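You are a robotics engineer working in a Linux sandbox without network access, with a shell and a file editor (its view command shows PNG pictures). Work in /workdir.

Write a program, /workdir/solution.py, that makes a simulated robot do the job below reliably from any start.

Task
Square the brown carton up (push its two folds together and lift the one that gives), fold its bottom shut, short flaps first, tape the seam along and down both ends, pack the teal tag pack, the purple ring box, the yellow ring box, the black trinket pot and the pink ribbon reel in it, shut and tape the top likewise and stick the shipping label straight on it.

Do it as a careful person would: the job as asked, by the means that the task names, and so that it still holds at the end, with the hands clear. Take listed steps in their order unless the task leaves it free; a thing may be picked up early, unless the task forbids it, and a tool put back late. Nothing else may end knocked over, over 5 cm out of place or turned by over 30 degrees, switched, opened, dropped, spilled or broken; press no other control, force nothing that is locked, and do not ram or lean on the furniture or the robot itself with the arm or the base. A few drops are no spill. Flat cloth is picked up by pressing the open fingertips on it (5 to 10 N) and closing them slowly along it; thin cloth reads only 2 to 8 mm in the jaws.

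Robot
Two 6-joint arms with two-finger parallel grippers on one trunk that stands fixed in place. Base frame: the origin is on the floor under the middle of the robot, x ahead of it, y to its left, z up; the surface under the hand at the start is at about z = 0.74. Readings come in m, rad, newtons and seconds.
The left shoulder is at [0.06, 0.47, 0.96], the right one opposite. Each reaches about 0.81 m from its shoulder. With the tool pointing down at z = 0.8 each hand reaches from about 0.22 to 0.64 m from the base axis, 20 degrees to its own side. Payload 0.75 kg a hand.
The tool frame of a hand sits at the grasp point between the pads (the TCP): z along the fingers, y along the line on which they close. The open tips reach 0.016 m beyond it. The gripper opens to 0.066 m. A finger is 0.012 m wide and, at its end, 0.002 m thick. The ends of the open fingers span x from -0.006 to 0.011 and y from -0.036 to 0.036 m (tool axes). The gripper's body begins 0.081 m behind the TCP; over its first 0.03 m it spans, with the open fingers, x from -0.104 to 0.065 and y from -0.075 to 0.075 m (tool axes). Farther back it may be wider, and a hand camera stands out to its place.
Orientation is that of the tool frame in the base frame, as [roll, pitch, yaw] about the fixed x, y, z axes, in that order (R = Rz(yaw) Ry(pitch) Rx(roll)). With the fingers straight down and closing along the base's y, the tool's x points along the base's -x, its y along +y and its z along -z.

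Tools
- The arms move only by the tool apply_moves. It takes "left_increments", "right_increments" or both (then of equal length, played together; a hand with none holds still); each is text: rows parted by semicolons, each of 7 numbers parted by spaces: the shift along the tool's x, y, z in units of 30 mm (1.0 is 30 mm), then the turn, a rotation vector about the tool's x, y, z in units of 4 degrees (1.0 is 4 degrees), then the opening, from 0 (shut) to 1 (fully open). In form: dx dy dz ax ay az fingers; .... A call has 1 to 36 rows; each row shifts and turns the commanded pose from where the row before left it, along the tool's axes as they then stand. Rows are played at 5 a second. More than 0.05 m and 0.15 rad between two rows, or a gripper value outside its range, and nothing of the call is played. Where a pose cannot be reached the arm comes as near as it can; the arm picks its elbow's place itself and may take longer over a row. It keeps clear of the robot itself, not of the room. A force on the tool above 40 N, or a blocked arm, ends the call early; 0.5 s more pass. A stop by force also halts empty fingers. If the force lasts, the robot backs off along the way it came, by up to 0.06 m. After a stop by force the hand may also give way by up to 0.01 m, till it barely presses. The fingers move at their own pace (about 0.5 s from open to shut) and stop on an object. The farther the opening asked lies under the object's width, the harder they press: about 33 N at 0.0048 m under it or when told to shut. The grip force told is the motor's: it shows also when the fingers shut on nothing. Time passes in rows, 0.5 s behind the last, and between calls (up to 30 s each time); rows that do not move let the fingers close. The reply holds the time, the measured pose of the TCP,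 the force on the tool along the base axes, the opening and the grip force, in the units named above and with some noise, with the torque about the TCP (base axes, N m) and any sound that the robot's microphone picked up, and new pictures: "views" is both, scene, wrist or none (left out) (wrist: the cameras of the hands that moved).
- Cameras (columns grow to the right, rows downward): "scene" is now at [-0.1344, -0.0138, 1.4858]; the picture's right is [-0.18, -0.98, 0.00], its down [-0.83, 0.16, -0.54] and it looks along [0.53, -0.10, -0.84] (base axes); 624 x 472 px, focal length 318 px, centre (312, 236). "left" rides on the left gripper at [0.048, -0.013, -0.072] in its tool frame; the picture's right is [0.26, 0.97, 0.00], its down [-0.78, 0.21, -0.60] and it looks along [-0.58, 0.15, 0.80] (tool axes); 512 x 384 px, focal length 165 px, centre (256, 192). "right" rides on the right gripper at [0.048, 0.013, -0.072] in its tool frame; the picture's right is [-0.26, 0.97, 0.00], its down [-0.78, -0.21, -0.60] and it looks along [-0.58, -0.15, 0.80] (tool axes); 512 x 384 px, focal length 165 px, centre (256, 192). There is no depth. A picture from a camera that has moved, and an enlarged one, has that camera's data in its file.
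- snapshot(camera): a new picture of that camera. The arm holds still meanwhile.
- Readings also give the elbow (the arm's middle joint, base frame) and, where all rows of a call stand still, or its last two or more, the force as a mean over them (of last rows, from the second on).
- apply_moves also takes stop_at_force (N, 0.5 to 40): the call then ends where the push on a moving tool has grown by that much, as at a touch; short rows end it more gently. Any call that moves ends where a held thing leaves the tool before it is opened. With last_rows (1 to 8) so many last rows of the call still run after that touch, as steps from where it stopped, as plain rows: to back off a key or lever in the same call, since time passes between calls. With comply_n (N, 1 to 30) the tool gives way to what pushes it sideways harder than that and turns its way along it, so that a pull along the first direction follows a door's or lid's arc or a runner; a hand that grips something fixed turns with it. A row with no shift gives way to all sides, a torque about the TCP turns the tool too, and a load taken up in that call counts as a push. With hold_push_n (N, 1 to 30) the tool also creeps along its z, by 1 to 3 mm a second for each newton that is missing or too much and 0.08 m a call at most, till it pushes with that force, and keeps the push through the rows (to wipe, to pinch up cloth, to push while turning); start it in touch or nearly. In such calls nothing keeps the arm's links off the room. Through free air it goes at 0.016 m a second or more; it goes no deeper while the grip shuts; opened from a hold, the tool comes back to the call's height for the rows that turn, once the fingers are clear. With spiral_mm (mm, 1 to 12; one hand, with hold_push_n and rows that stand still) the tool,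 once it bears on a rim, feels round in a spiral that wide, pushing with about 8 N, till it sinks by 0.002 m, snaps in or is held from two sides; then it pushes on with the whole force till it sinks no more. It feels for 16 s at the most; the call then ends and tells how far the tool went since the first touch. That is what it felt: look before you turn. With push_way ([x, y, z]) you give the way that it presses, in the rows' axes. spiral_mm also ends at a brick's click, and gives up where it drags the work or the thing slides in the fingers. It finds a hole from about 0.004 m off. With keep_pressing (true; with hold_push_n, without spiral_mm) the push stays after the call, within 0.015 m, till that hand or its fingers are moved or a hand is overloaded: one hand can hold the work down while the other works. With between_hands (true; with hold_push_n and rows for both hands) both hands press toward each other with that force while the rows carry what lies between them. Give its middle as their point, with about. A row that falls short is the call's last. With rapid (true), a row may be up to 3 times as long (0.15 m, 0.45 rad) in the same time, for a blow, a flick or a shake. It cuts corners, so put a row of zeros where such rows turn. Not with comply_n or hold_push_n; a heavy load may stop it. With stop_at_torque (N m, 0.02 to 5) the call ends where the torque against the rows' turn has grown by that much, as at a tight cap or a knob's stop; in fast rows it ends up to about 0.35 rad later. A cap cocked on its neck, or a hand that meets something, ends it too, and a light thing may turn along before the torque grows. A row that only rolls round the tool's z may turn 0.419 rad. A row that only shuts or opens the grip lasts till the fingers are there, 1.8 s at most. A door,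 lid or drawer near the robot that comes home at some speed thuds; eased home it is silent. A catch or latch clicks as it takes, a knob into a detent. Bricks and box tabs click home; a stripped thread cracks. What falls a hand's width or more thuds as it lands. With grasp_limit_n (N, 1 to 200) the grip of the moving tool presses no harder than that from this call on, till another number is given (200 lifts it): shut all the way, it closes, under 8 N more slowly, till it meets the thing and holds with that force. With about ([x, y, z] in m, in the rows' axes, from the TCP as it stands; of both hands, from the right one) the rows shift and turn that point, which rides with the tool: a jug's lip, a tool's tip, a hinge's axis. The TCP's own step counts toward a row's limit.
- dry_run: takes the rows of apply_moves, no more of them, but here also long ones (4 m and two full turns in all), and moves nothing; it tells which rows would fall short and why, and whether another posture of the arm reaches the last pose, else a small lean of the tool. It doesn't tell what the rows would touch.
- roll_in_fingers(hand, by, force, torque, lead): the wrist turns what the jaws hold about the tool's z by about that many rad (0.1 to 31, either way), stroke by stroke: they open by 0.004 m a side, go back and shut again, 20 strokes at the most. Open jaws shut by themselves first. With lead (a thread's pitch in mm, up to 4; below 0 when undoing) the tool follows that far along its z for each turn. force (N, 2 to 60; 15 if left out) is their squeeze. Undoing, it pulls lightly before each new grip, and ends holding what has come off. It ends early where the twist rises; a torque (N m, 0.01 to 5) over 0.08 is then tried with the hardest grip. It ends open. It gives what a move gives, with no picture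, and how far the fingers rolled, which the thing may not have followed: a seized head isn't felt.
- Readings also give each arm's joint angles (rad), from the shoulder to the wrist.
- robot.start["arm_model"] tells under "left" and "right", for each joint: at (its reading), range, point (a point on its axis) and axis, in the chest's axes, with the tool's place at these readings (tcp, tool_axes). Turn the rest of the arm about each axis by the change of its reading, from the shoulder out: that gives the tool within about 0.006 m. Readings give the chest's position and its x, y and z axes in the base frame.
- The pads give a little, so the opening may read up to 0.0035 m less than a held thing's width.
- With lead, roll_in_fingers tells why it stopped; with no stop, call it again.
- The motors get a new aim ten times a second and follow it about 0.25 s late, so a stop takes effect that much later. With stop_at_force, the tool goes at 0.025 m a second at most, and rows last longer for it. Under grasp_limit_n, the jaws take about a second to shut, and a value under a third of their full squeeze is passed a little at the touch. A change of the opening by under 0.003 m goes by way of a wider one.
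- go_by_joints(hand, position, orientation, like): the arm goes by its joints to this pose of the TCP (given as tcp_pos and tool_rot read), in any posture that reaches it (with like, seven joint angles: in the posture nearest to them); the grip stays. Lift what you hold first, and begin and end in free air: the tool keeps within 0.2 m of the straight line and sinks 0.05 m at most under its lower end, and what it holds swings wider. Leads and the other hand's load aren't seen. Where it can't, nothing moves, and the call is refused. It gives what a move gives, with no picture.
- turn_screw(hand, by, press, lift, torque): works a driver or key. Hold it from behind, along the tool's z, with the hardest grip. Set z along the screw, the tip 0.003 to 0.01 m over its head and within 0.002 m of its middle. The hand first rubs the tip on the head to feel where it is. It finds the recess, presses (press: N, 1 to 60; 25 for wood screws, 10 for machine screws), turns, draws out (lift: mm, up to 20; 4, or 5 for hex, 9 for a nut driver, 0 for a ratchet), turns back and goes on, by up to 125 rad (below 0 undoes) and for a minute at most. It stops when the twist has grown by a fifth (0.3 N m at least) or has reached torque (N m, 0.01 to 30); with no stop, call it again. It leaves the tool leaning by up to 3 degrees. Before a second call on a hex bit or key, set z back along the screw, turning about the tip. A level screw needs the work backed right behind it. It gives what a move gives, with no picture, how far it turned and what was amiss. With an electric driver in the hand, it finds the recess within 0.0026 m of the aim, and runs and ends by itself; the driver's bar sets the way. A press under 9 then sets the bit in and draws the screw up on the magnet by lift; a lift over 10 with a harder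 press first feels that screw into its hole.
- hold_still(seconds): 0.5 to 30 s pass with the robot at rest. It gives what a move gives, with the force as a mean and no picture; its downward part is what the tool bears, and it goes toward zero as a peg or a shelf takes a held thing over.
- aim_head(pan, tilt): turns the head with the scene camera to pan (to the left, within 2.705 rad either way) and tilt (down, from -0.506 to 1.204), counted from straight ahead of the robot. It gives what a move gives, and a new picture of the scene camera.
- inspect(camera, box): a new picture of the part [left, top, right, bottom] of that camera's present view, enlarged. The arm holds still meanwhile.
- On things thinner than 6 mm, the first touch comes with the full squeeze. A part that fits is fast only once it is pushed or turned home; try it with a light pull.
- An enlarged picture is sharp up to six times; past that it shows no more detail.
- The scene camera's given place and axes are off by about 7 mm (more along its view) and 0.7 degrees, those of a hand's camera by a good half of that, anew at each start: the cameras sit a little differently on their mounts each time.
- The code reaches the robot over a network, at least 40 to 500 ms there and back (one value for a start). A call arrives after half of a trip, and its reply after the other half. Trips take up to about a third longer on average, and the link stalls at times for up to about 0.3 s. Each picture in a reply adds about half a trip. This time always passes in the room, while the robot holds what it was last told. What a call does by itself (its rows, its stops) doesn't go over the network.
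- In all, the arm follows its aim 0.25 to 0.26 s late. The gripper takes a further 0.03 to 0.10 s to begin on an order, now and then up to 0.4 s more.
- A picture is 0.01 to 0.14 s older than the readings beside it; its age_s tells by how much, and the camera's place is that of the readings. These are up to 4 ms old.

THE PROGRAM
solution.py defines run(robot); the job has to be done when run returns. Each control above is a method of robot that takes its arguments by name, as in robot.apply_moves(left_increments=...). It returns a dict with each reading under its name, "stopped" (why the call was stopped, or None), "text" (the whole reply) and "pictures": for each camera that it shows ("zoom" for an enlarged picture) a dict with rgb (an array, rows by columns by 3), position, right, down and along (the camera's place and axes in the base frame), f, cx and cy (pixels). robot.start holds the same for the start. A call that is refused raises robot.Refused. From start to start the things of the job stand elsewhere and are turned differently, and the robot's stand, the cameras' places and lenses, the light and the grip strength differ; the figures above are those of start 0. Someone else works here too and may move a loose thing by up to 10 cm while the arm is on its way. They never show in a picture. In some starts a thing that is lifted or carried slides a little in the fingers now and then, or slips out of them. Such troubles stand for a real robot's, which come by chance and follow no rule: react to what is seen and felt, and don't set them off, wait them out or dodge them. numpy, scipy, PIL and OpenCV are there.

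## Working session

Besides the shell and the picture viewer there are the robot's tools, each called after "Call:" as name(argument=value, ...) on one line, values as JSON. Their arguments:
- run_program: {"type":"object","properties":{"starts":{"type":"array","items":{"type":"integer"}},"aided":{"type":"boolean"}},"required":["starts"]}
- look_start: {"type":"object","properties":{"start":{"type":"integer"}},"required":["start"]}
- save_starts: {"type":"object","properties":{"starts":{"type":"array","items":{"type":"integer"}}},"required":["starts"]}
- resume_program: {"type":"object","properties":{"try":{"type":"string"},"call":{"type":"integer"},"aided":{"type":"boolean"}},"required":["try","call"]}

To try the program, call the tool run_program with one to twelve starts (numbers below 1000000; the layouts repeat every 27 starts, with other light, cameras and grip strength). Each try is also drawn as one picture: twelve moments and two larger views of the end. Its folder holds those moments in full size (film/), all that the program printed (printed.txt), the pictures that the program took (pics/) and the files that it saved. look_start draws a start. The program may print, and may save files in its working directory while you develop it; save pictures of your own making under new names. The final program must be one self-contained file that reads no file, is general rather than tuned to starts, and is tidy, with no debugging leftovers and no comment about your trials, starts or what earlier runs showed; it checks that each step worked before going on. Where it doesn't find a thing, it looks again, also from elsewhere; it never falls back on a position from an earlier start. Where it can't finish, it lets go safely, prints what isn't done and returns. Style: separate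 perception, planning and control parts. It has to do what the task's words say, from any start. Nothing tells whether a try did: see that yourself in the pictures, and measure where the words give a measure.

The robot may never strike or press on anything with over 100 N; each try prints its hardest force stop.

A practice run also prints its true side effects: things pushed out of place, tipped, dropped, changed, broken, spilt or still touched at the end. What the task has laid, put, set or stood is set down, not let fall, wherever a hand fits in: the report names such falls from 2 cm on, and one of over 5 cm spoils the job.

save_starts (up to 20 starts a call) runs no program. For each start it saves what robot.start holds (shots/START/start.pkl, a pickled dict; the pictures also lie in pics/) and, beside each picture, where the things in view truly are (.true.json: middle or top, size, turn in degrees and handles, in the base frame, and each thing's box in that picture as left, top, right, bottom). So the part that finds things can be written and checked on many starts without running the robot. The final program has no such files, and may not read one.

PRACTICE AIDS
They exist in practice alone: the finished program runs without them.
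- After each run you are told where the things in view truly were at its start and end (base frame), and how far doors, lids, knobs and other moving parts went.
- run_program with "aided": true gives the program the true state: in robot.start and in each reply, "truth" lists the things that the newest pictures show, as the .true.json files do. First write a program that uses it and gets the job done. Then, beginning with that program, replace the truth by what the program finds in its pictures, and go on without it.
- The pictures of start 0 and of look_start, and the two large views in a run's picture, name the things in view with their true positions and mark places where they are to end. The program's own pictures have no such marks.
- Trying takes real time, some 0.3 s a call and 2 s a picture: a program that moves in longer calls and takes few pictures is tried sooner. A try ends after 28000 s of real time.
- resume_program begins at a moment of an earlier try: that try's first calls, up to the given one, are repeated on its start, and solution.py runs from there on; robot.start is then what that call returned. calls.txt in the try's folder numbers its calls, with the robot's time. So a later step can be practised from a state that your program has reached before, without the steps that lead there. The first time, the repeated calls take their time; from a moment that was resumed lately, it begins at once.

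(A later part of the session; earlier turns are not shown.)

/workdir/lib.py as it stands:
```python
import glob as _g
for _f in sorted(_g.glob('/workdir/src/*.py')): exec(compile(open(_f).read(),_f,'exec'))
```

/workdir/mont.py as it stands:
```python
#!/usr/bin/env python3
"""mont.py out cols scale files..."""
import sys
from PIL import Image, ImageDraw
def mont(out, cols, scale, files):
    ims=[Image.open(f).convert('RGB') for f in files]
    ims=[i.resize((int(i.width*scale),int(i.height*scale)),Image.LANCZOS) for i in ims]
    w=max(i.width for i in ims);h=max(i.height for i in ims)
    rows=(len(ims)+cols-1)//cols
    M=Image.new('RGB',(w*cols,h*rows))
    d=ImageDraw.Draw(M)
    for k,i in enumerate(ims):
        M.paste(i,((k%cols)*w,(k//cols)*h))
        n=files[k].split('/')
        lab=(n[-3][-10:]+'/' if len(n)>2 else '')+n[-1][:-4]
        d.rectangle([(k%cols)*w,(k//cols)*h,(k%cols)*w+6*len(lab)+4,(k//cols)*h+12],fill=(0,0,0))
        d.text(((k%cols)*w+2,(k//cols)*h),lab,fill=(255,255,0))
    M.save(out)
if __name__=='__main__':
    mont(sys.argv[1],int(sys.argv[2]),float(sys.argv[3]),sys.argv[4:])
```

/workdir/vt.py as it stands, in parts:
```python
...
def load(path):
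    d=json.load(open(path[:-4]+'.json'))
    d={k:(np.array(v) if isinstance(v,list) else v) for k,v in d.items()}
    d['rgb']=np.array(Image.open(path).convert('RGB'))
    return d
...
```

```bash
cd /workdir && for f in e37 e43 e44 e45 e46; do echo "#### $f"; cat exp/$f.py; done; for f in v2 v8 v9; do echo "#### $f"; cat tmp/$f.py; done
```

```text
#### e37
def run(robot):
    d,eyes,st=begin(robot)
    S=st['S']; G=Pose([.6725,-.4727,.769],turn(Z,rad(-2))); P=G@GRIP
    M=ARMS['right']; q=min(M.postures(P),key=lambda q:abs(q[3])); print(np.degrees(q))
    def stiff(p):
        w=optimize.least_squares(lambda a:M.tool(np.r_[a,q[3:]]).p-p,q[:3]).x; return np.r_[w,q[3:]]
    d.glide({'right':[stiff(P.p+vec(-0.02,0,0.12)),stiff(P.p+vec(-0.01,0,0.04))]}); show(d,'pre',['right']); print(np.degrees(d.right.joints))
    d.glide({'right':q},speed=0.06); show(d,'at',['right']); print(np.degrees(d.right.joints))
    d.grip('right',0); show(d,'grip',['right'])
    d.glide({'right':[stiff(P.p+0.05*Z),stiff(P.p+0.15*Z)]},speed=0.08); show(d,'lift',['right'])
    eyes.zoom(P.p+vec(0.05,0,0.15),0.2); eyes.look('right')
    hold=GRIP.inv(); g=truegun(d.right.pose@hold); print(T('red tape gun'))
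    if g: hold=d.right.pose.inv()@g; print(GRIP.inv(),hold)
    up=gunpose(S,0.03,0.23,285).shifted(-0.2*Y)
    d.glide({'right':up@hold.inv()}); show(d,'up',['right'])
    keep(eyes.zoom(up.at(-0.1,0.03,0),0.2),'gun_scene'); keep(eyes.look('right'),'gun_right')
    g=truegun(d.right.pose@hold)
    if g: hold=d.right.pose.inv()@g; print(hold)
    checkpoint(d,eyes,'gun',S=S,G=G,hold=hold)
#### e43
def run(robot):
    d,eyes,st=begin(robot)
    S=st['S']@Pose((-0.0035,-0.007,0)); t=Taper(d,S,st['hold']); c=0.165
    t.step(0.1255,-0.05,270,0,0)
    t.step(0.1255,-0.05,270,-9,0,rest=2); t.step(0.1255,-0.004,270,-9,0,speed=0.025)
    t.step(0.128,0.0,270,0,0)
    t.step(0.126,0.026,272,0,0)
    t.step(0.095,0.026,272,0,0)
    t.step(0.095,0.0155,272,0,-8,rest=1)
    t.step(0.112,0.0155,272,0,-8)
    t.step(0.03,0.0155,280,-2,-8)
    up=straddle(S,-0.075,0.05)
    d.go({'left':[up,up.shifted(vec(-0.03,0.12,0.02))]})
    t.step(0.01,0.0155,290,-2,-8); t.step(0.005,0.0155,325,0,-7); t.step(-0.045,0.0155,320,-2,-8)
    d.go({'left':[pin(S,0.05,0.06).shifted(0.05*Y),pin(S,0.05,0.02)]}); d.move({'left':pin(S,0.05,0)},speed=0.04,push={'left':-20*Z})
    t.step(-0.08,0.0155,314,-2,-8); t.step(-0.125,0.0155,318,-2,-8); t.step(-0.135,0.008,322,-2,-4); t.step(-0.13,-0.003,327,0,0); t.step(-0.126,-0.003,327,7,0)
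    t.step(-0.125,-0.025,327,7,-1); t.step(-0.125,-0.048,327,7,-1)
    eyes.zoom(S.at(-0.08,0,c),0.1)
    checkpoint(d,eyes,'low',S=S,hold=st['hold'],G=st['G'])
    for g in (318,312,307,303): t.step(-0.125,-0.048,g,4,0); print(np.degrees(d.right.joints).round())
    t.step(-0.127,-0.06,303,4,0)
    t.step(-0.15,-0.06,310); t.step(-0.17,-0.04,320)
    d.move({'right':t.G(-0.17,-0.02,325).shifted(-0.08*Y)},push={'right':5*Z},speed=0.05); t.say('away')
    eyes.zoom(S.at(-0.1,0,c-0.02),0.12)
    d.go({'left':pin(S,0.05,0.06).shifted(0.1*Y)}); show(d,'free')
    eyes.zoom(S.at(0,0,c),0.13)
    checkpoint(d,eyes,'taped',S=S,hold=st['hold'],G=st['G'])
    P=Pose(S.at(0.16,0.12,0.2),tool_axes(vec(0.45,-0.6,-0.65),vec(-0.6,-0.8,0.3)))
    for k in (1,-1):
        Q=Pose(P.p,tool_axes(P.R[:,2],k*np.cross(P.R[:,2],vec(1,0.3,0))))
        print(Q.R[:,0],chk('left',[Q]))
        if Q.R[0,0]>0: d.glide({'left':Q}); eyes.look('left')
#### e44
def clasp(B, hand, pitch, gap=0.0, tau=60):
    """open finger tips on the middle of a long wall; B has its origin amid the walls"""
    e = 1 if hand == 'left' else -1
    return B @ tip(vec(0, e * (0.0785 + gap), 0), *axes(tau, -90 * e, -90), x=0.008).turned(Y, rad(pitch), np.zeros(3))
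def run(robot):
    d,eyes,st=begin(robot)
    S=st['S']; t=Taper(d,S,st['hold']); G=st['G']; P=G@GRIP
    M=ARMS['right']; q=min(M.postures(P),key=lambda q:abs(q[3]))
    def stiff(p):
        w=optimize.least_squares(lambda a:M.tool(np.r_[a,q[3:]]).p-p,q[:3]).x; return np.r_[w,q[3:]]
    d.move({'right':t.G(-0.12,0.08,322).shifted(-0.15*Y)},push={'right':5*Z})
    d.glide({'right':[stiff(P.p+0.17*Z),stiff(P.p+0.04*Z)],'left':PARKED*MIRROR['left']}); show(d,'over',['right']); print(T('red tape gun'))
    d.glide({'right':stiff(P.p+0.002*Z)},speed=0.04); show(d,'down',['right']); print(T('red tape gun'))
    d.grip('right',0.05); print(T('red tape gun'))
    d.glide({'right':[stiff(P.p+vec(-0.01,0,0.04)),stiff(P.p+vec(-0.02,0,0.14))]}); show(d,'off',['right']); print(T('red tape gun'))
    checkpoint(d,eyes,'gunback',G=G)
    S=truebox(); B=S@Pose((-0.0035,0,0.12))
    d.left.opening=d.right.opening=0.066
    def both(B,pitch,gap=0): return {h:clasp(B,h,pitch,gap) for h in HANDS}
    def say(tag): print(tag,d.left.force.round(),d.right.force.round(),{k:(T('brown carton') or {}).get(k) for k in ('centre','yaw','tilt')},angs(),*[l[:80] for l in d.reading['text'].split('\n') if 'hear' in l])
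    d.glide({h:[ARMS[h].start_for([p.shifted(z*Z)]+[clasp(B,h,a) for a in (-30,0,40)]) for z in (0.1,0)] for h,p in both(B,-50,0.04).items()}); show(d,'beside')
    for k,(lift,drop,y) in enumerate(((0.06,0.1135,-0.11),(0.025,0.052,-0.11))):
        ey=B.R[:,1]; F={'left':-7*ey,'right':7*ey}
        d.go(both(B,-50,0.012)); d.move(both(B,-50),speed=0.04); d.move(both(B,-50),push=F,rest=1); say('grip')
        E=Pose((0.36,y,TABLE+drop)); top=B.p[2]+lift
        def at(a): 
            m=B.toward(E,a/90); return Pose((*m.p[:2],top),m.R)
        d.move(both(at(0),-50),push=F,speed=0.08); say('up')
        d.move({h:[clasp(at(a),h,a-50) for a in range(15,91,15)] for h in HANDS},push=F); say('turned')
        d.move(both(E,40),push=F,speed=0.06,rest=1); say('down')
        d.go(both(E,40,0.03),speed=0.08); say('off')
        B=E
        if k==0: d.go({h:[clasp(B,h,a,0.03) for a in (15,-15,-50)] for h in HANDS})
    d.go({h:p.shifted(0.12*Z) for h,p in both(B,30,0.05).items()}); say('away')
    eyes.zoom(B.p,0.2); print(T('brown carton inside'))
    checkpoint(d,eyes,'over',G=G)
#### e45
def run(robot):
    d,eyes,st=begin(robot)
    def say(tag): print(tag,angs(),d.left.force.round(),d.right.force.round(),[LAST['brown carton inside'][k] for k in ('top','yaw')],*[l[:80] for l in d.reading['text'].split('\n') if 'hear' in l])
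    S=upbox(eyes)
    d.left.opening=d.right.opening=0
    d.glide({h:shortpose(S,h,-0.022,0.12,crease=0.091) for h in HANDS})
    d.go({h:shortpose(S,h,-0.022,0.055,crease=0.091,tau=24) for h in HANDS}); say('in')
    def arc(*angles,**k): d.move({h:[outarc(S,h,a) for a in angles] for h in HANDS},speed=0.08,**k)
    arc(0,20,40,60,75,rest=5); say('out'); arc(55,35,15)
    d.go({h:shortpose(S,h,0.0,0.13,crease=0.091,tau=24) for h in HANDS}); say('rest')
    S=upbox(eyes); r=0.046
    def Lp(sp): return S@held(90,1,sp,r,0,-0.04,c=0.094)
    def Rp(sp): return S@held(90,-1,sp,r,0,c=0.094)
    Pn={'left':Lp,'right':Rp}; P0={h:Pose(f(4).p,f(28).R) for h,f in Pn.items()}
    d.left.opening=d.right.opening=0.05
    d.glide({h:P.shifted(0.065*Z+0.02*(1 if h=='left' else -1)*Y) for h,P in P0.items()})
    d.go({h:P.shifted(0.04*Z) for h,P in P0.items()}); d.go(P0,speed=0.06); say('P0')
    d.move({h:[(Pose(f(s).p,P0[h].R),o) for s,o in ((10,0.03),(17,0.015),(23,0.006),(25,0))] for h,f in Pn.items()},rest=2); show(d,'grip')
    d.move({h:f(45) for h,f in Pn.items()})
    S=S.shifted(0.075*Z)
    d.move({h:f(45) for h,f in Pn.items()},speed=0.08); say('moved')
    d.move({'left':[Lp(a) for a in (65,85,106)],'right':[Rp(a) for a in (65,85,102)]},rest=12); say('splay')
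    d.move({'left':[Lp(74),Lp(54)],'right':[Rp(78),Rp(58)]}); S=Pose((0.365,-0.22,TABLE+0.03)); d.move({'left':Lp(56),'right':Rp(56)}); S=S.shifted(-0.029*Z); d.move({'left':[Lp(54),(Lp(54),0.04)],'right':[Rp(58),(Rp(58),0.04)]},speed=0.06,rest=2); say('open')
    d.go({h:P.shifted(-0.06*P.R[:,2]) for h,P in (('left',Lp(54)),('right',Rp(58)))}); say('up')
    d.glide({h:[d.arms[h].aim.shifted(0.06*Z),PARKED*MIRROR[h]] for h in HANDS})
    eyes.zoom(vec(0.4,-0.05,0.78),0.3)
    checkpoint(d,eyes,'open',G=st['G'])
    relay=Pose((0.32,-0.02,TABLE))
    for name,(h,w,x,y,tilt) in GOODS.items():
        eyes.look('scene'); t=T(name)
        c=vec(*t['centre'][:2],TABLE+0.008); yaw=rad(t['yaw'])
        opts=[Pose(c,turn(Z,yaw+k*math.pi/2)) for k in ((0,2) if 'tag' in name else range(4))]
        if 'tag' in name and t['size'][0]>t['size'][1]: opts=[o.turned(Z,math.pi/2) for o in opts]
        F=max(opts,key=lambda o:-o.R[:,1]@unit(c-ARMS['left'].shoulder))
        P=nip(F,h,-25); Q=nip(relay,h,-25)
        d.left.opening=0.066
        d.glide({'left':[ARMS['left'].start_for([P.shifted(z*Z),P.toward(Q,0.5),Q]) for z in (0.12,0.05)]}); d.go({'left':P.shifted(0.03*Z)}); d.go({'left':P},speed=0.06); print(d.grip('left',0))
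        d.move({'left':[P.shifted(0.07*Z),Q.shifted(0.08*Z)]}); d.go({'left':Q.shifted(0.02*Z)}); d.move({'left':Q},speed=0.05); d.grip('left',0.066)
        d.go({'left':[Q.shifted(0.06*Z)]}); park(d,['left'])
        S=upbox(eyes); t=T(name); F=Pose((*t['centre'][:2],TABLE)); ln=15*np.sign(y)
        P=nip(F,h,ln); slot=S@Pose((x,y,0.008+0.003+0.025*math.sin(rad(tilt))),turn(Y,-np.sign(x)*rad(tilt))); Q=nip(slot,h,ln)
        d.right.opening=0.066
        hi=P.turned(X,rad(10)-rad(ln)).shifted(0.18*Z); d.glide({'right':[hi,P.shifted(0.06*Z)]}); d.go({'right':P.shifted(0.03*Z)}); d.go({'right':P},speed=0.06); w=d.grip('right',0); print(w)
        def above(z): return Q.shifted(z*Z-z*vec(0.2*np.sign(x),0.08*np.sign(y),0))
        d.go({'right':[P.shifted(0.05*Z),hi,above(0.18),above(0.06)]}); d.move({'right':[above(0.03),Q]},speed=0.05); show(d,'set',['right'])
        d.grip('right',w+0.009); d.go({'right':[above(0.05),above(0.17)]}); t=T(name); print(t and (S.local(t['centre']).round(3),t['yaw'],t.get('tilt'))); say(name)
    park(d); eyes.zoom(S.at(0,0,0.05),0.15)
    checkpoint(d,eyes,'packed',G=st['G'])
#### e46
def run(robot):
    d,eyes,st=begin(robot)
    relay=Pose((0.32,-0.02,TABLE)); name='yellow ring box'; h,w,x,y,tilt=GOODS[name]
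    S=upbox(eyes); F=Pose((0.362,-0.096,TABLE)); P=nip(F,h,-50); Q=nip(relay,h,-50); d.left.opening=0.066
    d.glide({'left':[ARMS['left'].start_for([P.shifted(z*(Z+Y)),Q]) for z in (0.12,0.05)]}); d.go({'left':P.shifted(0.03*(Y+0.5*Z))}); d.go({'left':P},speed=0.06); print(d.grip('left',0))
    d.move({'left':[P.shifted(0.015*Z),Q.shifted(0.015*Z),Q]},speed=0.07); d.grip('left',0.066); d.go({'left':[Q.shifted(0.07*(Z+Y))]}); park(d,['left'])
    S=upbox(eyes); t=T(name); F=Pose((*t['centre'][:2],TABLE)); ln=-15
    P=nip(F,h,ln); slot=S@Pose((x,y,0.008+0.003+0.025*math.sin(rad(tilt))),turn(Y,-np.sign(x)*rad(tilt))); Q=nip(slot,h,ln); d.right.opening=0.066
    hi=P.turned(X,rad(10)-rad(ln)).shifted(0.18*Z); d.glide({'right':[hi,P.shifted(0.06*Z)]}); d.go({'right':P.shifted(0.03*Z)}); d.go({'right':P},speed=0.06); w=d.grip('right',0); print(w)
    def above(z): return Q.shifted(z*Z-z*vec(0.2*np.sign(x),0.08*np.sign(y),0))
    d.go({'right':[P.shifted(0.05*Z),hi,above(0.18),above(0.06)]}); d.move({'right':[above(0.03),Q]},speed=0.05); show(d,'set',['right'])
    d.grip('right',w+0.009); d.go({'right':[above(0.05),above(0.17)]}); park(d)
    keep(eyes.zoom(S.at(0,0,0.05),0.15),'packed')
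    checkpoint(d,eyes,'packed',G=st['G'])
    eyes.look('scene'); t=T('shipping label'); print(t)
    Lb=Pose(t['centre'],turn(Z,wrap(rad(t['yaw']+90))))
    keep(eyes.zoom(Lb.p,0.08),'label')
    def N(back,up=0,tau=66,o=0.024): return Lb@tip(vec(-0.057+0.012-back,0,up),*axes(tau,0,0),x=0.001)
    print(chk('left',[N(0.05),N(0)]),N(0).R.round(2))
    d.left.opening=0.024
    d.glide({'left':[N(0.06,0.1),N(0.05,0.01)]}); eyes.look('left')
    d.go({'left':N(0.025,0.0)},speed=0.05); d.go({'left':N(0)},speed=0.04); show(d,'at',['left']); eyes.look('left'); eyes.zoom(Lb.p,0.08)
    checkpoint(d,eyes,'atlabel',G=st['G'],Lb=Lb)
    d.grip('left',0); show(d,'grip',['left']); eyes.look('left')
    for b,u in ((0.02,0.002),(0.06,0.005),(0.12,0.02),(0.12,0.08)):
        d.move({'left':N(b,u)},speed=0.05); show(d,'pull',['left']); print(T('shipping label')); eyes.look('left')
    eyes.zoom(Lb.at(-0.1,0,0.05),0.12)
#### v2
from lib import *
ims=[]; ALL={}
for s in (0,1,2,4,6,10,11,12):
    D='runs/066_start%d/'%s; t=pickle.load(open(D+'truth.pkl','rb')); sc=loadpic(D+'scene.pic')
    gains=COLOURS['table']/np.median(sc.sample(grid(level(0,0,0),(.3,.6),(-.6,.0),.004)).reshape(-1,3),0)
    p=loadpic(D+'goods.pic'); E=Edges(p); out=[]; t0=time.time(); ms=[]
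    def rep(n,m,c,yaw,per):
        ms.append((n,m,c,yaw,per)); out.append('%s %s %.0f q%.2f'%(n[:4],((m.frame.p-c)[:2]*1000).round(0).astype(int),deg(wrap(m.values[2]-yaw,per)),m.quality))
    for g in GOODS_:
        c=patches(p,gains,vec(.42,.15,.748+g.height),.27,g.middle,g.rim,g.width/2)
        m=fit_rigid(E,g.top,level(*c[0][1][:2],0,.748),.01,0 if g.is_round else math.pi/2)
        o=t[g.name]; rep(g.name,m,vec(*o['centre']),rad(o['yaw']+90),.001 if g.is_round else math.pi/2); out[-1]+=' c'+'/'.join('%.2f'%k[0] for k in c[:2])
    mid=np.mean([m[1].frame.p for m in ms],0); m=fit_rigid(E,BOARD,level(*mid[:2],ms[0][1].values[2]+math.pi/2),.04,.1); o=t['black work board']; rep('board',m,vec(*o['centre']),rad(o['yaw']),math.pi)
    p=loadpic(D+'label.pic'); c=patches(p,gains,vec(.62,.16,.815),.2,'white','white',.036)
    m=fit_rigid(Edges(p),LABEL,level(*c[0][1][:2],0,.815),.04,.8); o=t['shipping label']; rep('label',m,vec(*o['centre']),rad(o['yaw']+90),math.pi); out[-1]+=' c'+'/'.join('%.2f'%k[0] for k in c[:2])
    p=loadpic(D+'gun.pic'); c=patches(p,gains,vec(.53,-.5,.793),.25,'red','red',.034)
    F=GUN.placed(Pose(-HUB)); m=fit_rigid(Edges(p),F,level(*c[0][1][:2],0,.769),.015,.6); o=t['red tape gun']; rep('gun',m,level(*o['centre'][:2],rad(o['yaw'])).at(vec(.142,-.051,0)+HUB),rad(o['yaw']),math.pi); out[-1]+=' c'+'/'.join('%.2f'%k[0] for k in c[:2])
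    overlay(m,'tmp/o%d.png'%s)
    print(s,' | '.join(out),'t%.1f'%(time.time()-t0))
    ALL[s]=[(n,m.frame.p,c) for n,m,c,_,_ in ms]
pickle.dump(ALL,open('tmp/all.pkl','wb'))
#### v8
from lib import *
import json
from PIL import Image
cal=Calibration(pickle.load(open('runs/020_start7/ck_cal.pkl','rb'))['cal'])
def pic(r,n):
    f='runs/%s_start7/pics/%s.png'%(r,n); j=json.load(open(f.replace('.png','.json'))); j['rgb']=np.array(Image.open(f).convert('RGB')); p=Picture.given(j); p.pose=cal.true_pose('scene',p.pose,None); return p
R=np.radians
cases=[('033','120_zoom',lying_figure,(.47,-.03,*R([-85,40,-10])),(.05,.05,.2,.15,.2),(3,4)),
 ('051','248_zoom',lambda v:standing_figure(v,ON_FLAPS),(.39,-.13,*R([6,88,-25,80,-45,80])),(.05,.05,.2,.03,.2,.2,.2,.2),(4,5,6,7)),
 ('052','292_zoom',lambda v:standing_figure(v,ON_FLAPS),(.33,-.07,*R([-6,88,90,90,90,90])),(.05,.05,.2,.03,.05,.01,.05,.01),()),
 ('060','387_zoom',lambda v:standing_figure(v,ON_FLAPS),(.39,-.13,*R([6,88,90,90,90,90])),(.05,.05,.2,.03,.05,.01,.05,.01),()),
 ('061','435_zoom',lambda v:standing_figure(v,ON_BOTTOM),(.33,-.07,*R([-6,88,0,0,0,0])),(.05,.05,.2,.03,.1,.1,.1,.1),(4,5,6,7)),
 ('064','478_zoom',lambda v:standing_figure(v,ON_BOTTOM),(.33,-.17,*R([-6,88,-45,-20,-45,-20])),(.05,.05,.2,.03,.2,.2,.2,.2),(4,5,6,7)),
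 ('065','717_zoom',lambda v:standing_figure(v,ON_BOTTOM),(.35,-.2,*R([-6,88,-45,-20,-45,-20])),(.05,.05,.2,.03,.2,.2,.2,.2),(4,5,6,7)),
 ('041','199_zoom',lambda v:standing_figure(v,ON_FLAPS),(.40,-.1,*R([0,130,-25,0,-25,-20])),(.05,.05,.2,.1,.1,.1,.1,.1),(3,4,5,6,7))]
for k,(r,n,sh,g,db,sc) in enumerate(cases):
    p=pic(r,n); t0=time.time(); m=Match(Edges(p,robot_pixels(p)),sh,g,db); st=m.places(.1,rad(20),3); t1=time.time(); m.solve(st,sc)
    print(r,m.values[:2],np.degrees(m.values[2:]).round(1),'q%.2f s%.0f'%(m.quality,m.score),[round(float(m.refine(v)[1])) for v in st],'t %.1f %.1f'%(t1-t0,time.time()-t1)); overlay(m,'tmp/o%d.png'%k)
#### v9
from lib import *
st=unplain(pickle.load(open('runs/053_start7/ck_gun.pkl','rb'))); hold=st['extra']['hold']; a=st['arms']['right']
q=ARMS['right'].from_reading(st['reading']['right_joint angles'])+a['offsets']; tool=ARMS['right'].tool(q); p=loadpic('runs/053_start7/gun_scene.pic')
print(hold,hold.R.round(3),hold.inv().p); print([k for k in st['reading']]); 
st2=unplain(pickle.load(open('runs/060_start7/ck_low.pkl','rb'))); print(st2['reading']['text'][:900], {k:v for k,v in st2['reading'].items() if 'hear' in k or 'sound' in k})
PLATE=Figure(panels=[(vec(-.195,.02,-.027),.195*X,.055*Y)])
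grip=hold.inv().p
E=Edges(p,robot_pixels(p))
def sh(v): return (GUN+PLATE).placed(tool@hold@Pose(grip)@nudge(v)@Pose(-grip))
for k,g in enumerate(([0,0,0,0,0,0],[.008,0,.002,0,.05,0],[-.008,0,-.002,0,-.06,0])):
    m=Match(E,sh,g,(.006,.002,.003,.02,.05,.02)); 
    if k==0: overlay(m,'tmp/o3.png')
    m.solve(None,(0,4)); G=hold@Pose(grip)@nudge(m.values)@Pose(-grip); print(m.values,m.quality,hold.local(G.p)); overlay(m,'tmp/o%d.png'%k)
```

View /workdir/start0/pics/000_scene.png

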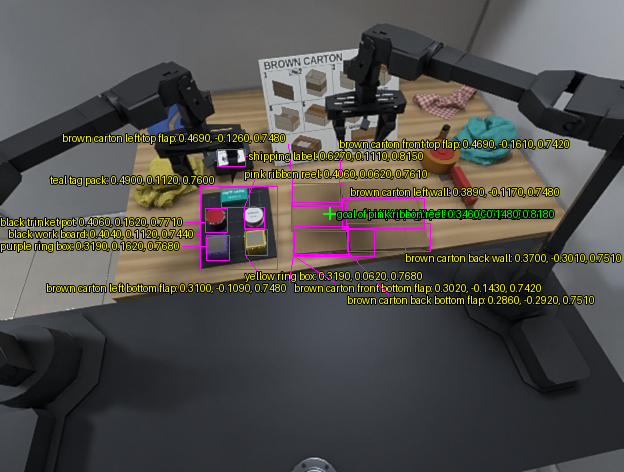

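```bash
cd /workdir && ls runs | tail -30 && ls runs/066_start0 runs/065_start7 && ls shots shots/0 && cat runs/061_start7/printed.txt | cut -c1-260
```

```text
044_start7
045_start7
046_start7
047_start7
048_start7
049_start7
050_start7
051_start7
052_start7
053_start7
054_start7
055_start7
056_start7
057_start7
058_start7
059_start7
060_start7
061_start7
062_start7
063_start7
064_start7
065_start7
066_start0
066_start1
066_start10
066_start11
066_start12
066_start2
066_start4
066_start6
runs/065_start7:
calls.txt
ck_atlabel.pkl
ck_packed.pkl
film
film.png
label.pic
label.png
packed.pic
packed.png
pics
printed.txt
solution.py

runs/066_start0:
calls.txt
carton.pic
carton.png
ck_cal.pkl
film
film.png
goods.pic
goods.png
gun.pic
gun.png
label.pic
label.png
pics
printed.txt
scene.pic
scene.png
solution.py
truth.pkl
shots:
0
1
10
11
12
13
2
3
4
5
6
7
8
9

shots/0:
pics
start.pkl
[over] #335 r [ 0.492 -0.429  0.804] e[0. 1. 1.] F[-4.  0. -2.] w21.9 bw=92 lw=88 bbf=90 lbf=90 fbf=90 rbf=90 ([0.375, -0.11, 0.901], 176.0) 
{'name': 'red tape gun', 'centre': [0.538, -0.411, 0.811], 'size': [0.307, 0.125, 0.058], 'yaw': -2.0, 'tilt': 1, 'foot_top_z': [0.778, 0.843], 'handles': [[0.444, -0.425, 0.812]]}
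[down] #337 r [ 0.497 -0.431  0.768] e[3. 0. 2.] F[-4.  1.  2.] w21.9 bw=92 lw=88 bbf=90 lbf=90 fbf=90 rbf=90 ([0.375, -0.11, 0.901], 176.0) 
{'name': 'red tape gun', 'centre': [0.544, -0.413, 0.773], 'size': [0.307, 0.125, 0.058], 'yaw': -2.0, 'tilt': 2, 'foot_top_z': [0.739, 0.808], 'handles': [[0.45, -0.427, 0.777]]}
{'name': 'red tape gun', 'centre': [0.542, -0.415, 0.769], 'size': [0.307, 0.125, 0.058], 'yaw': -1.0, 'tilt': 0, 'foot_top_z': [0.74, 0.798], 'handles': [[0.448, -0.431, 0.769]]}
[off] #341 r [ 0.469 -0.429  0.906] e[-1.  1.  2.] F[ 4.  1. -1.] w49.7 bw=92 bbf=90 lw=88 lbf=90 rbf=90 fbf=90 rw=88 ([0.375, -0.11, 0.901], 176.0) 
{'name': 'red tape gun', 'centre': [0.542, -0.415, 0.769], 'size': [0.307, 0.125, 0.058], 'yaw': -1.0, 'tilt': 0, 'foot_top_z': [0.74, 0.798], 'handles': [[0.448, -0.431, 0.769]]}
CHECKPOINT gunback call 341 t 414.3
[beside] #343 l [0.368 0.018 0.864] e[-0. -0. -2.] F[ 1. -0.  2.] w66.0 | r [ 0.353 -0.237  0.867] e[ 1. -0. -1.] F[ 1. -0.  2.] w65.8 bw=92 bbf=90 fbf=90 ftf=2 rbf=90 lbf=90 rw=88 lw=88 ([0.375, -0.11, 0.901], 176.0) 
grip [-2. 16.  4.] [ -4. -15.   5.] {'centre': [0.383, -0.033, 0.861], 'yaw': 177.0, 'tilt': 90} bw=93 bbf=90 fbf=90 ftf=1 rbf=90 lbf=90 rw=88 lw=88
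up [ 0.  9. -4.] [ -1. -10.  -4.] {'centre': [0.383, -0.032, 0.916], 'yaw': 174.0, 'tilt': 88} bw=93 bbf=90 fbf=90 rbf=90 lbf=90 rw=88 lw=88
turned [-4. 15.  1.] [ -4. -12.   0.] {'centre': [0.364, -0.034, 0.916], 'yaw': 75.0, 'tilt': 89} bw=93 bbf=90 fbf=90 rbf=90 lbf=90 rw=88 lw=88
down [-4. 15.  4.] [ -3. -13.   1.] {'centre': [0.367, -0.034, 0.854], 'yaw': -17.0, 'tilt': 90} bw=93 bbf=90 fbf=90 rbf=90 lbf=90 rw=87 lw=88
off [ 4. -4. -3.] [ 3.  1. -3.] {'centre': [0.369, -0.036, 0.854], 'yaw': -90.0, 'tilt': 93} bw=93 bbf=90 fbf=90 rbf=90 lbf=90 rw=87 lw=87
grip [-4. 18.  6.] [ -2. -17.   5.] {'centre': [0.37, -0.035, 0.854], 'yaw': -88.0, 'tilt': 93} bw=93 bbf=90 fbf=90 rbf=90 rw=87 lbf=90 lw=88
up [ 2.  6. -4.] [ 3. -9. -3.] {'centre': [0.369, -0.033, 0.871], 'yaw': -75.0, 'tilt': 90} bw=93 bbf=90 fbf=90 rbf=90 lbf=90 rw=87 lw=87
turned [-6. 16.  1.] [ -2. -13.  -1.] {'centre': [0.358, -0.036, 0.87], 'yaw': 1.0, 'tilt': 88} bw=93 bbf=90 fbf=90 rbf=90 lbf=90 rw=88 lw=88
down [-6. 17.  5.] [ -2. -15.   2.] {'centre': [0.363, -0.037, 0.788], 'yaw': -1.0, 'tilt': 90} bw=93 bbf=90 fbf=90 rbf=90 lbf=90 rw=88 lw=88
off [ 3. -4. -2.] [ 2.  1. -3.] {'centre': [0.364, -0.036, 0.787], 'yaw': -1.0, 'tilt': 90} bw=92 bbf=90 fbf=90 rbf=90 lbf=90 rw=88 lw=88
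away [ 3. -3. -2.] [ 3.  0. -2.] {'centre': [0.364, -0.036, 0.787], 'yaw': -1.0, 'tilt': 90} bw=92 bbf=90 fbf=90 rw=88 lw=88 rbf=90 lbf=90
{'name': 'brown carton inside', 'top': [0.363, -0.113, 0.748], 'size': [0.208, 0.138], 'yaw': -1.0}
CHECKPOINT over call 376 t 459.2
```

```bash
cd /workdir && ls runs/060_start7/pics | tail; ls runs/065_start7/pics | tail -14; cat runs/060_start7/printed.txt | cut -c1-220; tail -12 runs/065_start7/printed.txt | cut -c1-260; python3 mont.py tmp/m.png 3 0.8 runs/060_start7/pics/*zoom.png runs/065_start7/packed.png runs/065_start7/label.png $(ls runs/065_start7/pics/*zoom.png | tail -1)
```

```text
366_zoom.json
366_zoom.png
383_zoom.json
383_zoom.png
387_zoom.json
387_zoom.png
390_left.json
390_left.png
728_zoom.json
728_zoom.png
731_left.json
731_left.png
734_left.json
734_left.png
737_left.json
737_left.png
740_left.json
740_left.png
743_left.json
743_left.png
744_zoom.json
744_zoom.png
0.126 -0.050 270 (0 0) [ 0.131  0.001 -0.051] [ 0.128  0.004 -0.049] F [ 8.  3. -4.] 21.9 [0.376, -0.102, 0.901] 176.0
0.126 -0.050 270 (-9 0) [ 0.124  0.007 -0.048] [ 0.124  0.012 -0.049] F [12.  3. -4.] 22.0 [0.376, -0.102, 0.901] 176.0
0.126 -0.004 270 (-9 0) [ 0.121  0.006 -0.001] [ 0.125  0.006 -0.002] F [ 5. -1. -7.] 21.9 [0.375, -0.102, 0.901] 176.0 heard: rip, rip
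0.128 0.000 270 (0 0) [ 0.132 -0.002  0.006] [0.132 0.    0.006] F [-3. -2. -4.] 21.7 [0.376, -0.101, 0.901] 176.0
0.126 0.026 272 (0 0) [0.127 0.    0.027] [0.126 0.005 0.026] F [ 2.  1. -7.] 21.7 [0.376, -0.101, 0.901] 176.0
0.095 0.026 272 (0 0) [0.098 0.002 0.028] [0.096 0.005 0.027] F [ 8.  4. -2.] 21.7 [0.376, -0.101, 0.901] 176.0
0.095 0.015 272 (0 -8) [ 0.095 -0.     0.015] [0.095 0.002 0.015] F [3. 2. 2.] 21.7 [0.376, -0.101, 0.901] 176.0 heard: rip
0.112 0.015 272 (0 -8) [ 0.11  -0.002  0.014] [0.109 0.002 0.014] F [-6. -2. -1.] 21.7 [0.376, -0.101, 0.901] 176.0
0.030 0.015 280 (-2 -8) [ 0.031 -0.001  0.016] [ 0.031 -0.003  0.015] F [6. 2. 2.] 21.7 [0.376, -0.101, 0.901] 176.0 heard: rip, rip
0.010 0.015 290 (-2 -8) [ 0.01  -0.001  0.016] [ 0.01  -0.003  0.015] F [3. 3. 1.] 21.7 [0.375, -0.106, 0.901] 176.0 heard: rip
0.005 0.015 325 (0 -7) [ 0.009 -0.003  0.016] [ 0.012 -0.004  0.015] F [0. 0. 1.] 21.7 [0.375, -0.108, 0.901] 176.0
-0.045 0.015 320 (-2 -8) [-0.042  0.     0.017] [-0.04  -0.002  0.015] F [ 1. -1. -3.] 21.7 [0.375, -0.108, 0.901] 176.0
-0.080 0.015 314 (-2 -8) [-0.076 -0.001  0.016] [-0.076 -0.004  0.013] F [ 1.  1. -2.] 21.7 [0.375, -0.108, 0.901] 176.0 heard: snap, rip
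-0.125 0.015 318 (-2 -8) [-0.126 -0.002  0.007] [-0.123 -0.005  0.005] F [ 1.  0. -2.] 21.7 [0.375, -0.108, 0.901] 176.0 heard: rip
-0.135 0.008 322 (-2 -4) [-0.134  0.001  0.003] [-0.133 -0.003 -0.   ] F [ 1.  0. -2.] 21.7 [0.375, -0.108, 0.901] 176.0
-0.130 -0.003 327 (0 0) [-0.129  0.002 -0.002] [-0.127 -0.002 -0.005] F [-0.  0. -1.] 21.7 [0.375, -0.108, 0.901] 176.0
-0.126 -0.003 327 (7 0) [-0.121  0.    -0.001] [-0.128 -0.004 -0.012] F [-8.  4. -4.] 22.4 [0.375, -0.108, 0.901] 176.0 heard: rip
-0.125 -0.025 327 (7 -1) [-0.119 -0.003 -0.026] [-0.129 -0.009 -0.038] F [-6.  2. -2.] 22.8 [0.375, -0.108, 0.901] 176.0 heard: rip
-0.125 -0.048 327 (7 -1) [-0.117 -0.003 -0.048] [-0.127 -0.012 -0.06 ] F [-6.  1. -1.] 22.9 [0.375, -0.108, 0.901] 176.0
CHECKPOINT low call 311 t 378.4
-0.125 -0.048 318 (4 0) [-0.115 -0.002 -0.046] [-0.129 -0.01  -0.058] F [-3.  0. -8.] 23.0 [0.375, -0.108, 0.901] 176.0
[ 95. -12. 142.  72. -37.  74.]
-0.125 -0.048 312 (4 0) [-0.116 -0.001 -0.046] [-0.129 -0.012 -0.056] F [-3.  0. -8.] 23.0 [0.375, -0.108, 0.901] 176.0 heard: snap
[ 89. -16. 140.  76. -27.  70.]
-0.125 -0.048 307 (4 0) [-0.117 -0.001 -0.045] [-0.132 -0.009 -0.054] F [-3.  1. -6.] 23.0 [0.375, -0.108, 0.901] 176.0
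[ 84. -17. 138.  82. -20.  65.]
-0.125 -0.048 303 (4 0) [-0.118  0.002 -0.043] [-0.133 -0.007 -0.051] F [-4.  1. -3.] 23.0 [0.375, -0.108, 0.901] 176.0
[ 80. -19. 137.  90. -13.  58.]
-0.127 -0.060 303 (4 0) [-0.125  0.006 -0.053] [-0.14  -0.004 -0.061] F [-5.  1.  2.] 22.9 [0.375, -0.108, 0.901] 176.0
-0.150 -0.060 310 (0 0) [-0.141 -0.001 -0.058] [-0.155 -0.008 -0.068] F [ 1.  1. -2.] 22.9 [0.375, -0.108, 0.901] 176.0
-0.170 -0.040 320 (0 0) [-0.161 -0.    -0.039] [-0.173 -0.008 -0.052] F [ 2. -3. -5.] 22.9 [0.375, -0.108, 0.901] 176.0
away [-0.156 -0.078 -0.017] [-0.166 -0.087 -0.03 ] F [-1.  5. -5.] 22.7 [0.375, -0.108, 0.901] 176.0
[free] #330 l [0.428 0.043 0.982] e[ 1.  0. -1.] F[ 4. -3.  0.] w66.1 | r [ 0.077 -0.163  1.013] e[ 5. -1. -1.] F[-2.  4. -4.] w22.7 fbf=90 rbf=90 bbf=90 ftf=2 rw=88 ltf=-1 bw=92 ([0.375, -0.11, 0.901], 176.0) 
CHECKPOINT taped call 331 t 399.3
[0.8697 0.4608 0.1768] [(array([-42.,  39.,  67., -19.,  26., 128.]), np.float64(0.46))]
[-0.8697 -0.4608 -0.1768] [(array([-42.,  39.,  67., -19.,  26., -52.]), np.float64(0.46))]
 [ 0.    0.91 -0.41]]
[at] #654 l [0.599 0.191 0.819] e[-1. -0. -1.] F[-3.  3.  2.] w24.0 btf=-54 ltf=-26 bw=92 ([0.365, -0.227, 0.748], -1.0) 
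CHECKPOINT atlabel call 656 t 844.7
[grip] #658 l [0.603 0.189 0.83 ] e[ 3. -2. 10.] F[-12.   5.  12.] w0.1 btf=-54 ltf=-26 bw=92 ([0.365, -0.227, 0.748], -1.0) 
[pull] #661 l [0.587 0.194 0.83 ] e[7. 3. 7.] F[ 4. -2.  1.] w0.1 btf=-54 ltf=-26 bw=92 ([0.365, -0.227, 0.748], -1.0) 
{'name': 'shipping label', 'centre': [0.646, 0.199, 0.825], 'size': [0.076, 0.114, 0.0], 'yaw': -88.0, 'tilt': 18, 'foot_top_z': [0.815, 0.836]}
[pull] #664 l [0.542 0.192 0.823] e[ 1.  1. -3.] F[ 4. -2. -3.] w0.0 btf=-54 ltf=-26 bw=92 ftf=-58 ([0.365, -0.227, 0.748], -1.0) 
{'name': 'shipping label', 'centre': [0.601, 0.195, 0.814], 'size': [0.076, 0.114, 0.0], 'yaw': -88.0, 'tilt': 10, 'foot_top_z': [0.806, 0.823]}
[pull] #667 l [0.482 0.191 0.841] e[ 1.  1. -1.] F[ 3. -2. -3.] w0.0 btf=-54 ftf=-58 ltf=-26 bw=92 lw=88 ([0.365, -0.227, 0.748], -1.0) 
{'name': 'shipping label', 'centre': [0.532, 0.194, 0.805], 'size': [0.076, 0.114, 0.0], 'yaw': -88.0, 'tilt': 40, 'foot_top_z': [0.771, 0.838]}
[pull] #670 l [0.481 0.192 0.901] e[ 0.  2. -1.] F[ 0.  0. -3.] w0.0 btf=-54 ltf=-26 ftf=-58 bw=92 lw=88 ([0.365, -0.227, 0.748], -1.0) 
{'name': 'shipping label', 'centre': [0.533, 0.195, 0.868], 'size': [0.076, 0.114, 0.0], 'yaw': -88.0, 'tilt': 36, 'foot_top_z': [0.836, 0.899]}
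```

View /workdir/tmp/m.png

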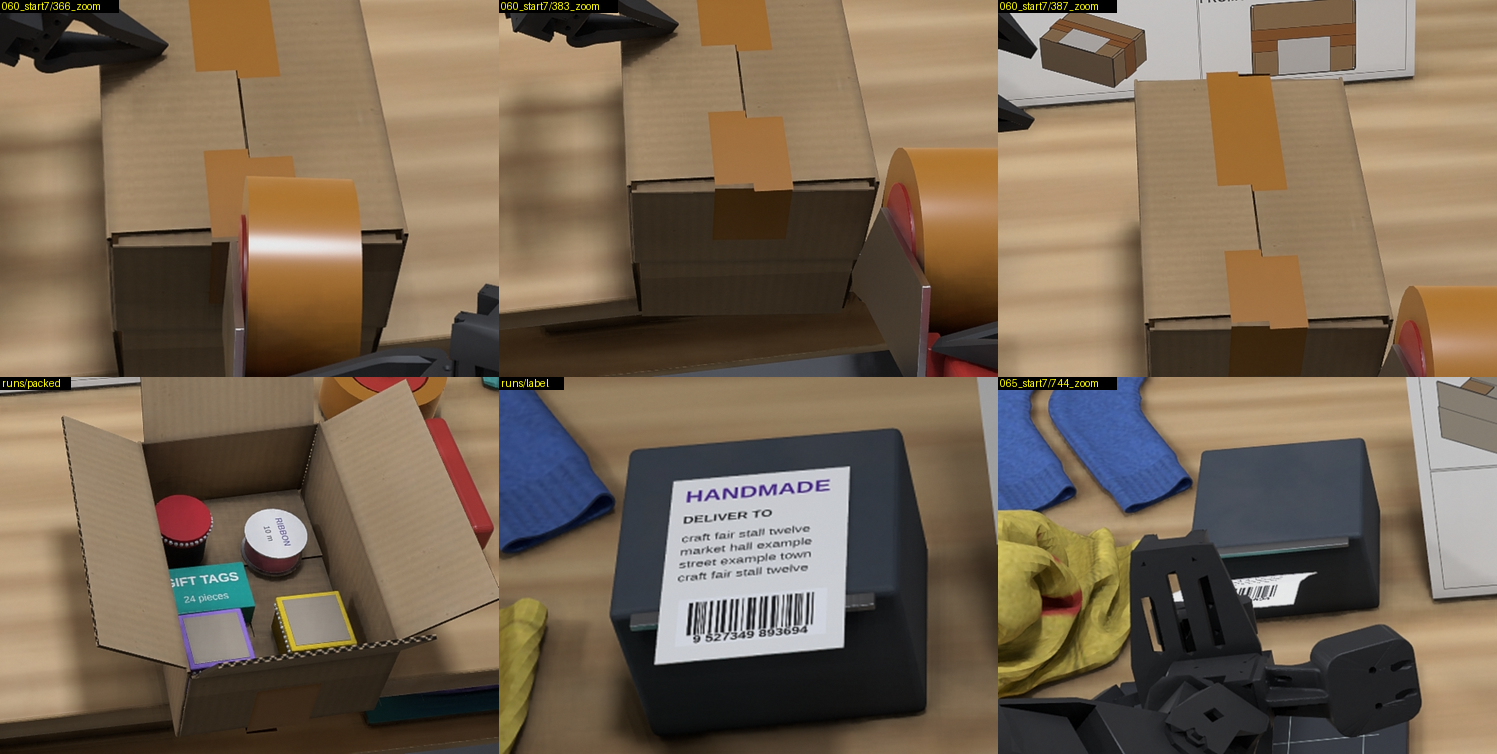

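```bash
cd /workdir && cat exp/e38.py exp/e42.py | cut -c1-260; python3 - <<'E'
import json,glob
for s in range(14):
    f=glob.glob('shots/%d/pics/*scene.true.json'%s)[0]; t=json.load(open(f)); t=t if isinstance(t,list) else t.get('things',t)
    if s==0:
        for o in t:
            if 'carton' not in o['name']: print({k:v for k,v in o.items() if k!='box'})
E
python3 - < tmp/v8.py
```

```text
def run(robot):
    d,eyes,st=begin(robot)
    S=truebox() if 'brown carton inside' in LAST else st['S']; ex=S.R[:,0]
    hold=st['hold']; hold=Pose(hold.p,tool_axes(vec(-0.57,0.004,-0.822),Y)); c=0.165
    def say(tag):
        g=truegun(d.right.pose@hold); m=S.local((d.right.pose@hold).p)-c*Z
        print(tag,'model',m.round(3),'true',g and (S.local(g.p)-c*Z).round(3),'F',d.right.force.round(),d.left.force.round(),angs(),[LAST['brown carton inside'][k] for k in ('top','yaw')],[t for n,t in TRUTH.items() if 'tape' in n and 'gun' not in n],*[l[:80] 
    def G(x,z,g): return gunpose(S,x,c+z,g)@hold.inv()
    W=5*Z
    d.move({'right':[G(0.15,0.05,275).shifted(-0.1*Y),G(0.155,0.03,272),G(0.15,-0.05,272)]},push={'right':W}); say('beside')
    checkpoint(d,eyes,'beside',S=S,hold=hold,G=st['G'])
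    d.move({'right':G(0.1255,-0.05,272)},speed=0.04,push={'right':W}); say('touch')
    d.move({'right':G(0.1255,-0.05,272)},speed=0.04,push={'right':W-6*ex},rest=3); say('press')
    for z in (-0.035,-0.015,0.003):
        d.move({'right':G(0.1255,z,272)},speed=0.03,push={'right':W-6*ex}); say(z)
    for a in (30,60,90):
        n=ex*math.cos(rad(a))+Z*math.sin(rad(a))
        d.move({'right':G(0.112+0.0135*math.cos(rad(a)),0.003+0.0135*math.sin(rad(a)),274)},speed=0.03,push={'right':W-(6+a/15)*n}); say(a)
    for x in (0.09,0.06,0.03):
        d.move({'right':G(x,0.0165,275)},speed=0.04,push={'right':W-12*Z}); say(x)
    eyes.zoom(S.at(0.06,0,c),0.1)
    checkpoint(d,eyes,'ontop',S=S,hold=hold,G=st['G'])
    print(d.reading['text'])
def run(robot):
    d,eyes,st=begin(robot)
    S=st['S']@Pose((-0.0035,-0.006,0)); t=Taper(d,S,st['hold'])
    t.step(0.1255,-0.045,270,0,0)
    t.step(0.1255,-0.045,270,-6,0,rest=2); t.step(0.1255,-0.035,270,-6,0,speed=0.015)
    t.step(0.1255,-0.035,270,-7.5,0,rest=2); t.step(0.1255,-0.025,270,-7.5,0,speed=0.015)
    t.step(0.1255,-0.025,270,-9,0,rest=2); t.step(0.1255,-0.015,270,-9,0,speed=0.015)
    t.step(0.1255,-0.015,270,-10.5,0,rest=2); t.step(0.1255,-0.005,270,-10.5,0,speed=0.015)
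    t.step(0.1255,-0.025,270,-9,0,speed=0.015); t.step(0.1255,-0.05,270,-9,0,speed=0.015); t.step(0.1255,-0.03,270,-9,0,speed=0.015); t.step(0.1255,-0.005,270,-9,0,speed=0.015)
    t.step(0.128,0.004,270,0,0)
    t.step(0.128,0.024,272,0,0)
    t.step(0.112,0.024,272,0,0)
    t.step(0.112,0.0155,272,0,-8,rest=1)
    t.step(0.09,0.0155,272,-2,-8)
    t.step(0.03,0.0155,272,-2,-8)
    up=straddle(S,-0.075,0.05)
    d.go({'left':[up,up.shifted(vec(-0.03,0.12,0.02))]})
    eyes.zoom(S.at(0.06,0,0.165),0.1)
    P=Pose(S.at(0.17,0.13,0.2),tool_axes(vec(0.3,-0.6,-0.75),X))
    print(chk('left',[P]))
    d.glide({'left':P}); eyes.look('left')
{'name': 'teal tag pack', 'centre': [0.49, 0.112, 0.76], 'size': [0.075, 0.045, 0.024], 'yaw': -90.0, 'tilt': 0, 'foot_top_z': [0.748, 0.772]}
{'name': 'purple ring box', 'centre': [0.319, 0.162, 0.768], 'size': [0.051, 0.051, 0.04], 'yaw': -90.0, 'tilt': 0, 'foot_top_z': [0.748, 0.788]}
{'name': 'yellow ring box', 'centre': [0.319, 0.062, 0.768], 'size': [0.051, 0.051, 0.04], 'yaw': -90.0, 'tilt': 0, 'foot_top_z': [0.748, 0.788]}
{'name': 'black trinket pot', 'centre': [0.406, 0.162, 0.771], 'size': [0.049, 0.049, 0.046], 'yaw': -90.0, 'tilt': 0, 'foot_top_z': [0.748, 0.794]}
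{'name': 'pink ribbon reel', 'centre': [0.406, 0.062, 0.761], 'size': [0.052, 0.052, 0.026], 'yaw': -90.0, 'tilt': 0, 'foot_top_z': [0.748, 0.774]}
{'name': 'shipping label', 'centre': [0.627, 0.111, 0.815], 'size': [0.076, 0.114, 0.0], 'yaw': -84.0, 'tilt': 0, 'foot_top_z': [0.814, 0.816]}
{'name': 'black work board', 'centre': [0.404, 0.112, 0.744], 'size': [0.2, 0.25, 0.008], 'yaw': -90.0, 'tilt': 0, 'foot_top_z': [0.74, 0.748]}
033 [ 0.436  -0.0537] [-91.7  49.7 -10.3] q0.49 s88 [89, 55] t 1.2 1.2
051 [ 0.3687 -0.1107] [ -4.4  87.7 -38.2  99.  -55.5 105.9] q0.74 s119 [92] t 0.7 1.1
052 [ 0.3698 -0.1048] [-3.7 86.9 89.8 90.  89.7 90. ] q0.63 s48 [48] t 0.4 0.3
060 [ 0.3694 -0.1107] [-2.9 86.5 90.  90.  88.8 90. ] q0.56 s54 [54, 24] t 0.4 0.6
061 [ 0.3634 -0.113 ] [-0.9 91.3 -2.4  0.2 -0.4 -0.3] q0.64 s115 [115] t 0.3 1.2
064 [ 0.3632 -0.22  ] [  0.1  91.7 -55.5 -26.3 -53.2 -34.8] q0.63 s152 [139] t 0.5 1.2
065 [ 0.363  -0.2292] [ -1.1  92.1 -60.4 -23.9 -51.1 -33.7] q0.59 s131 [100] t 0.4 1.5
041 [ 0.4219 -0.0864] [ 11.7 134.2 -20.9   1.  -20.1 -14.4] q0.59 s109 [111] t 0.5 1.4
```

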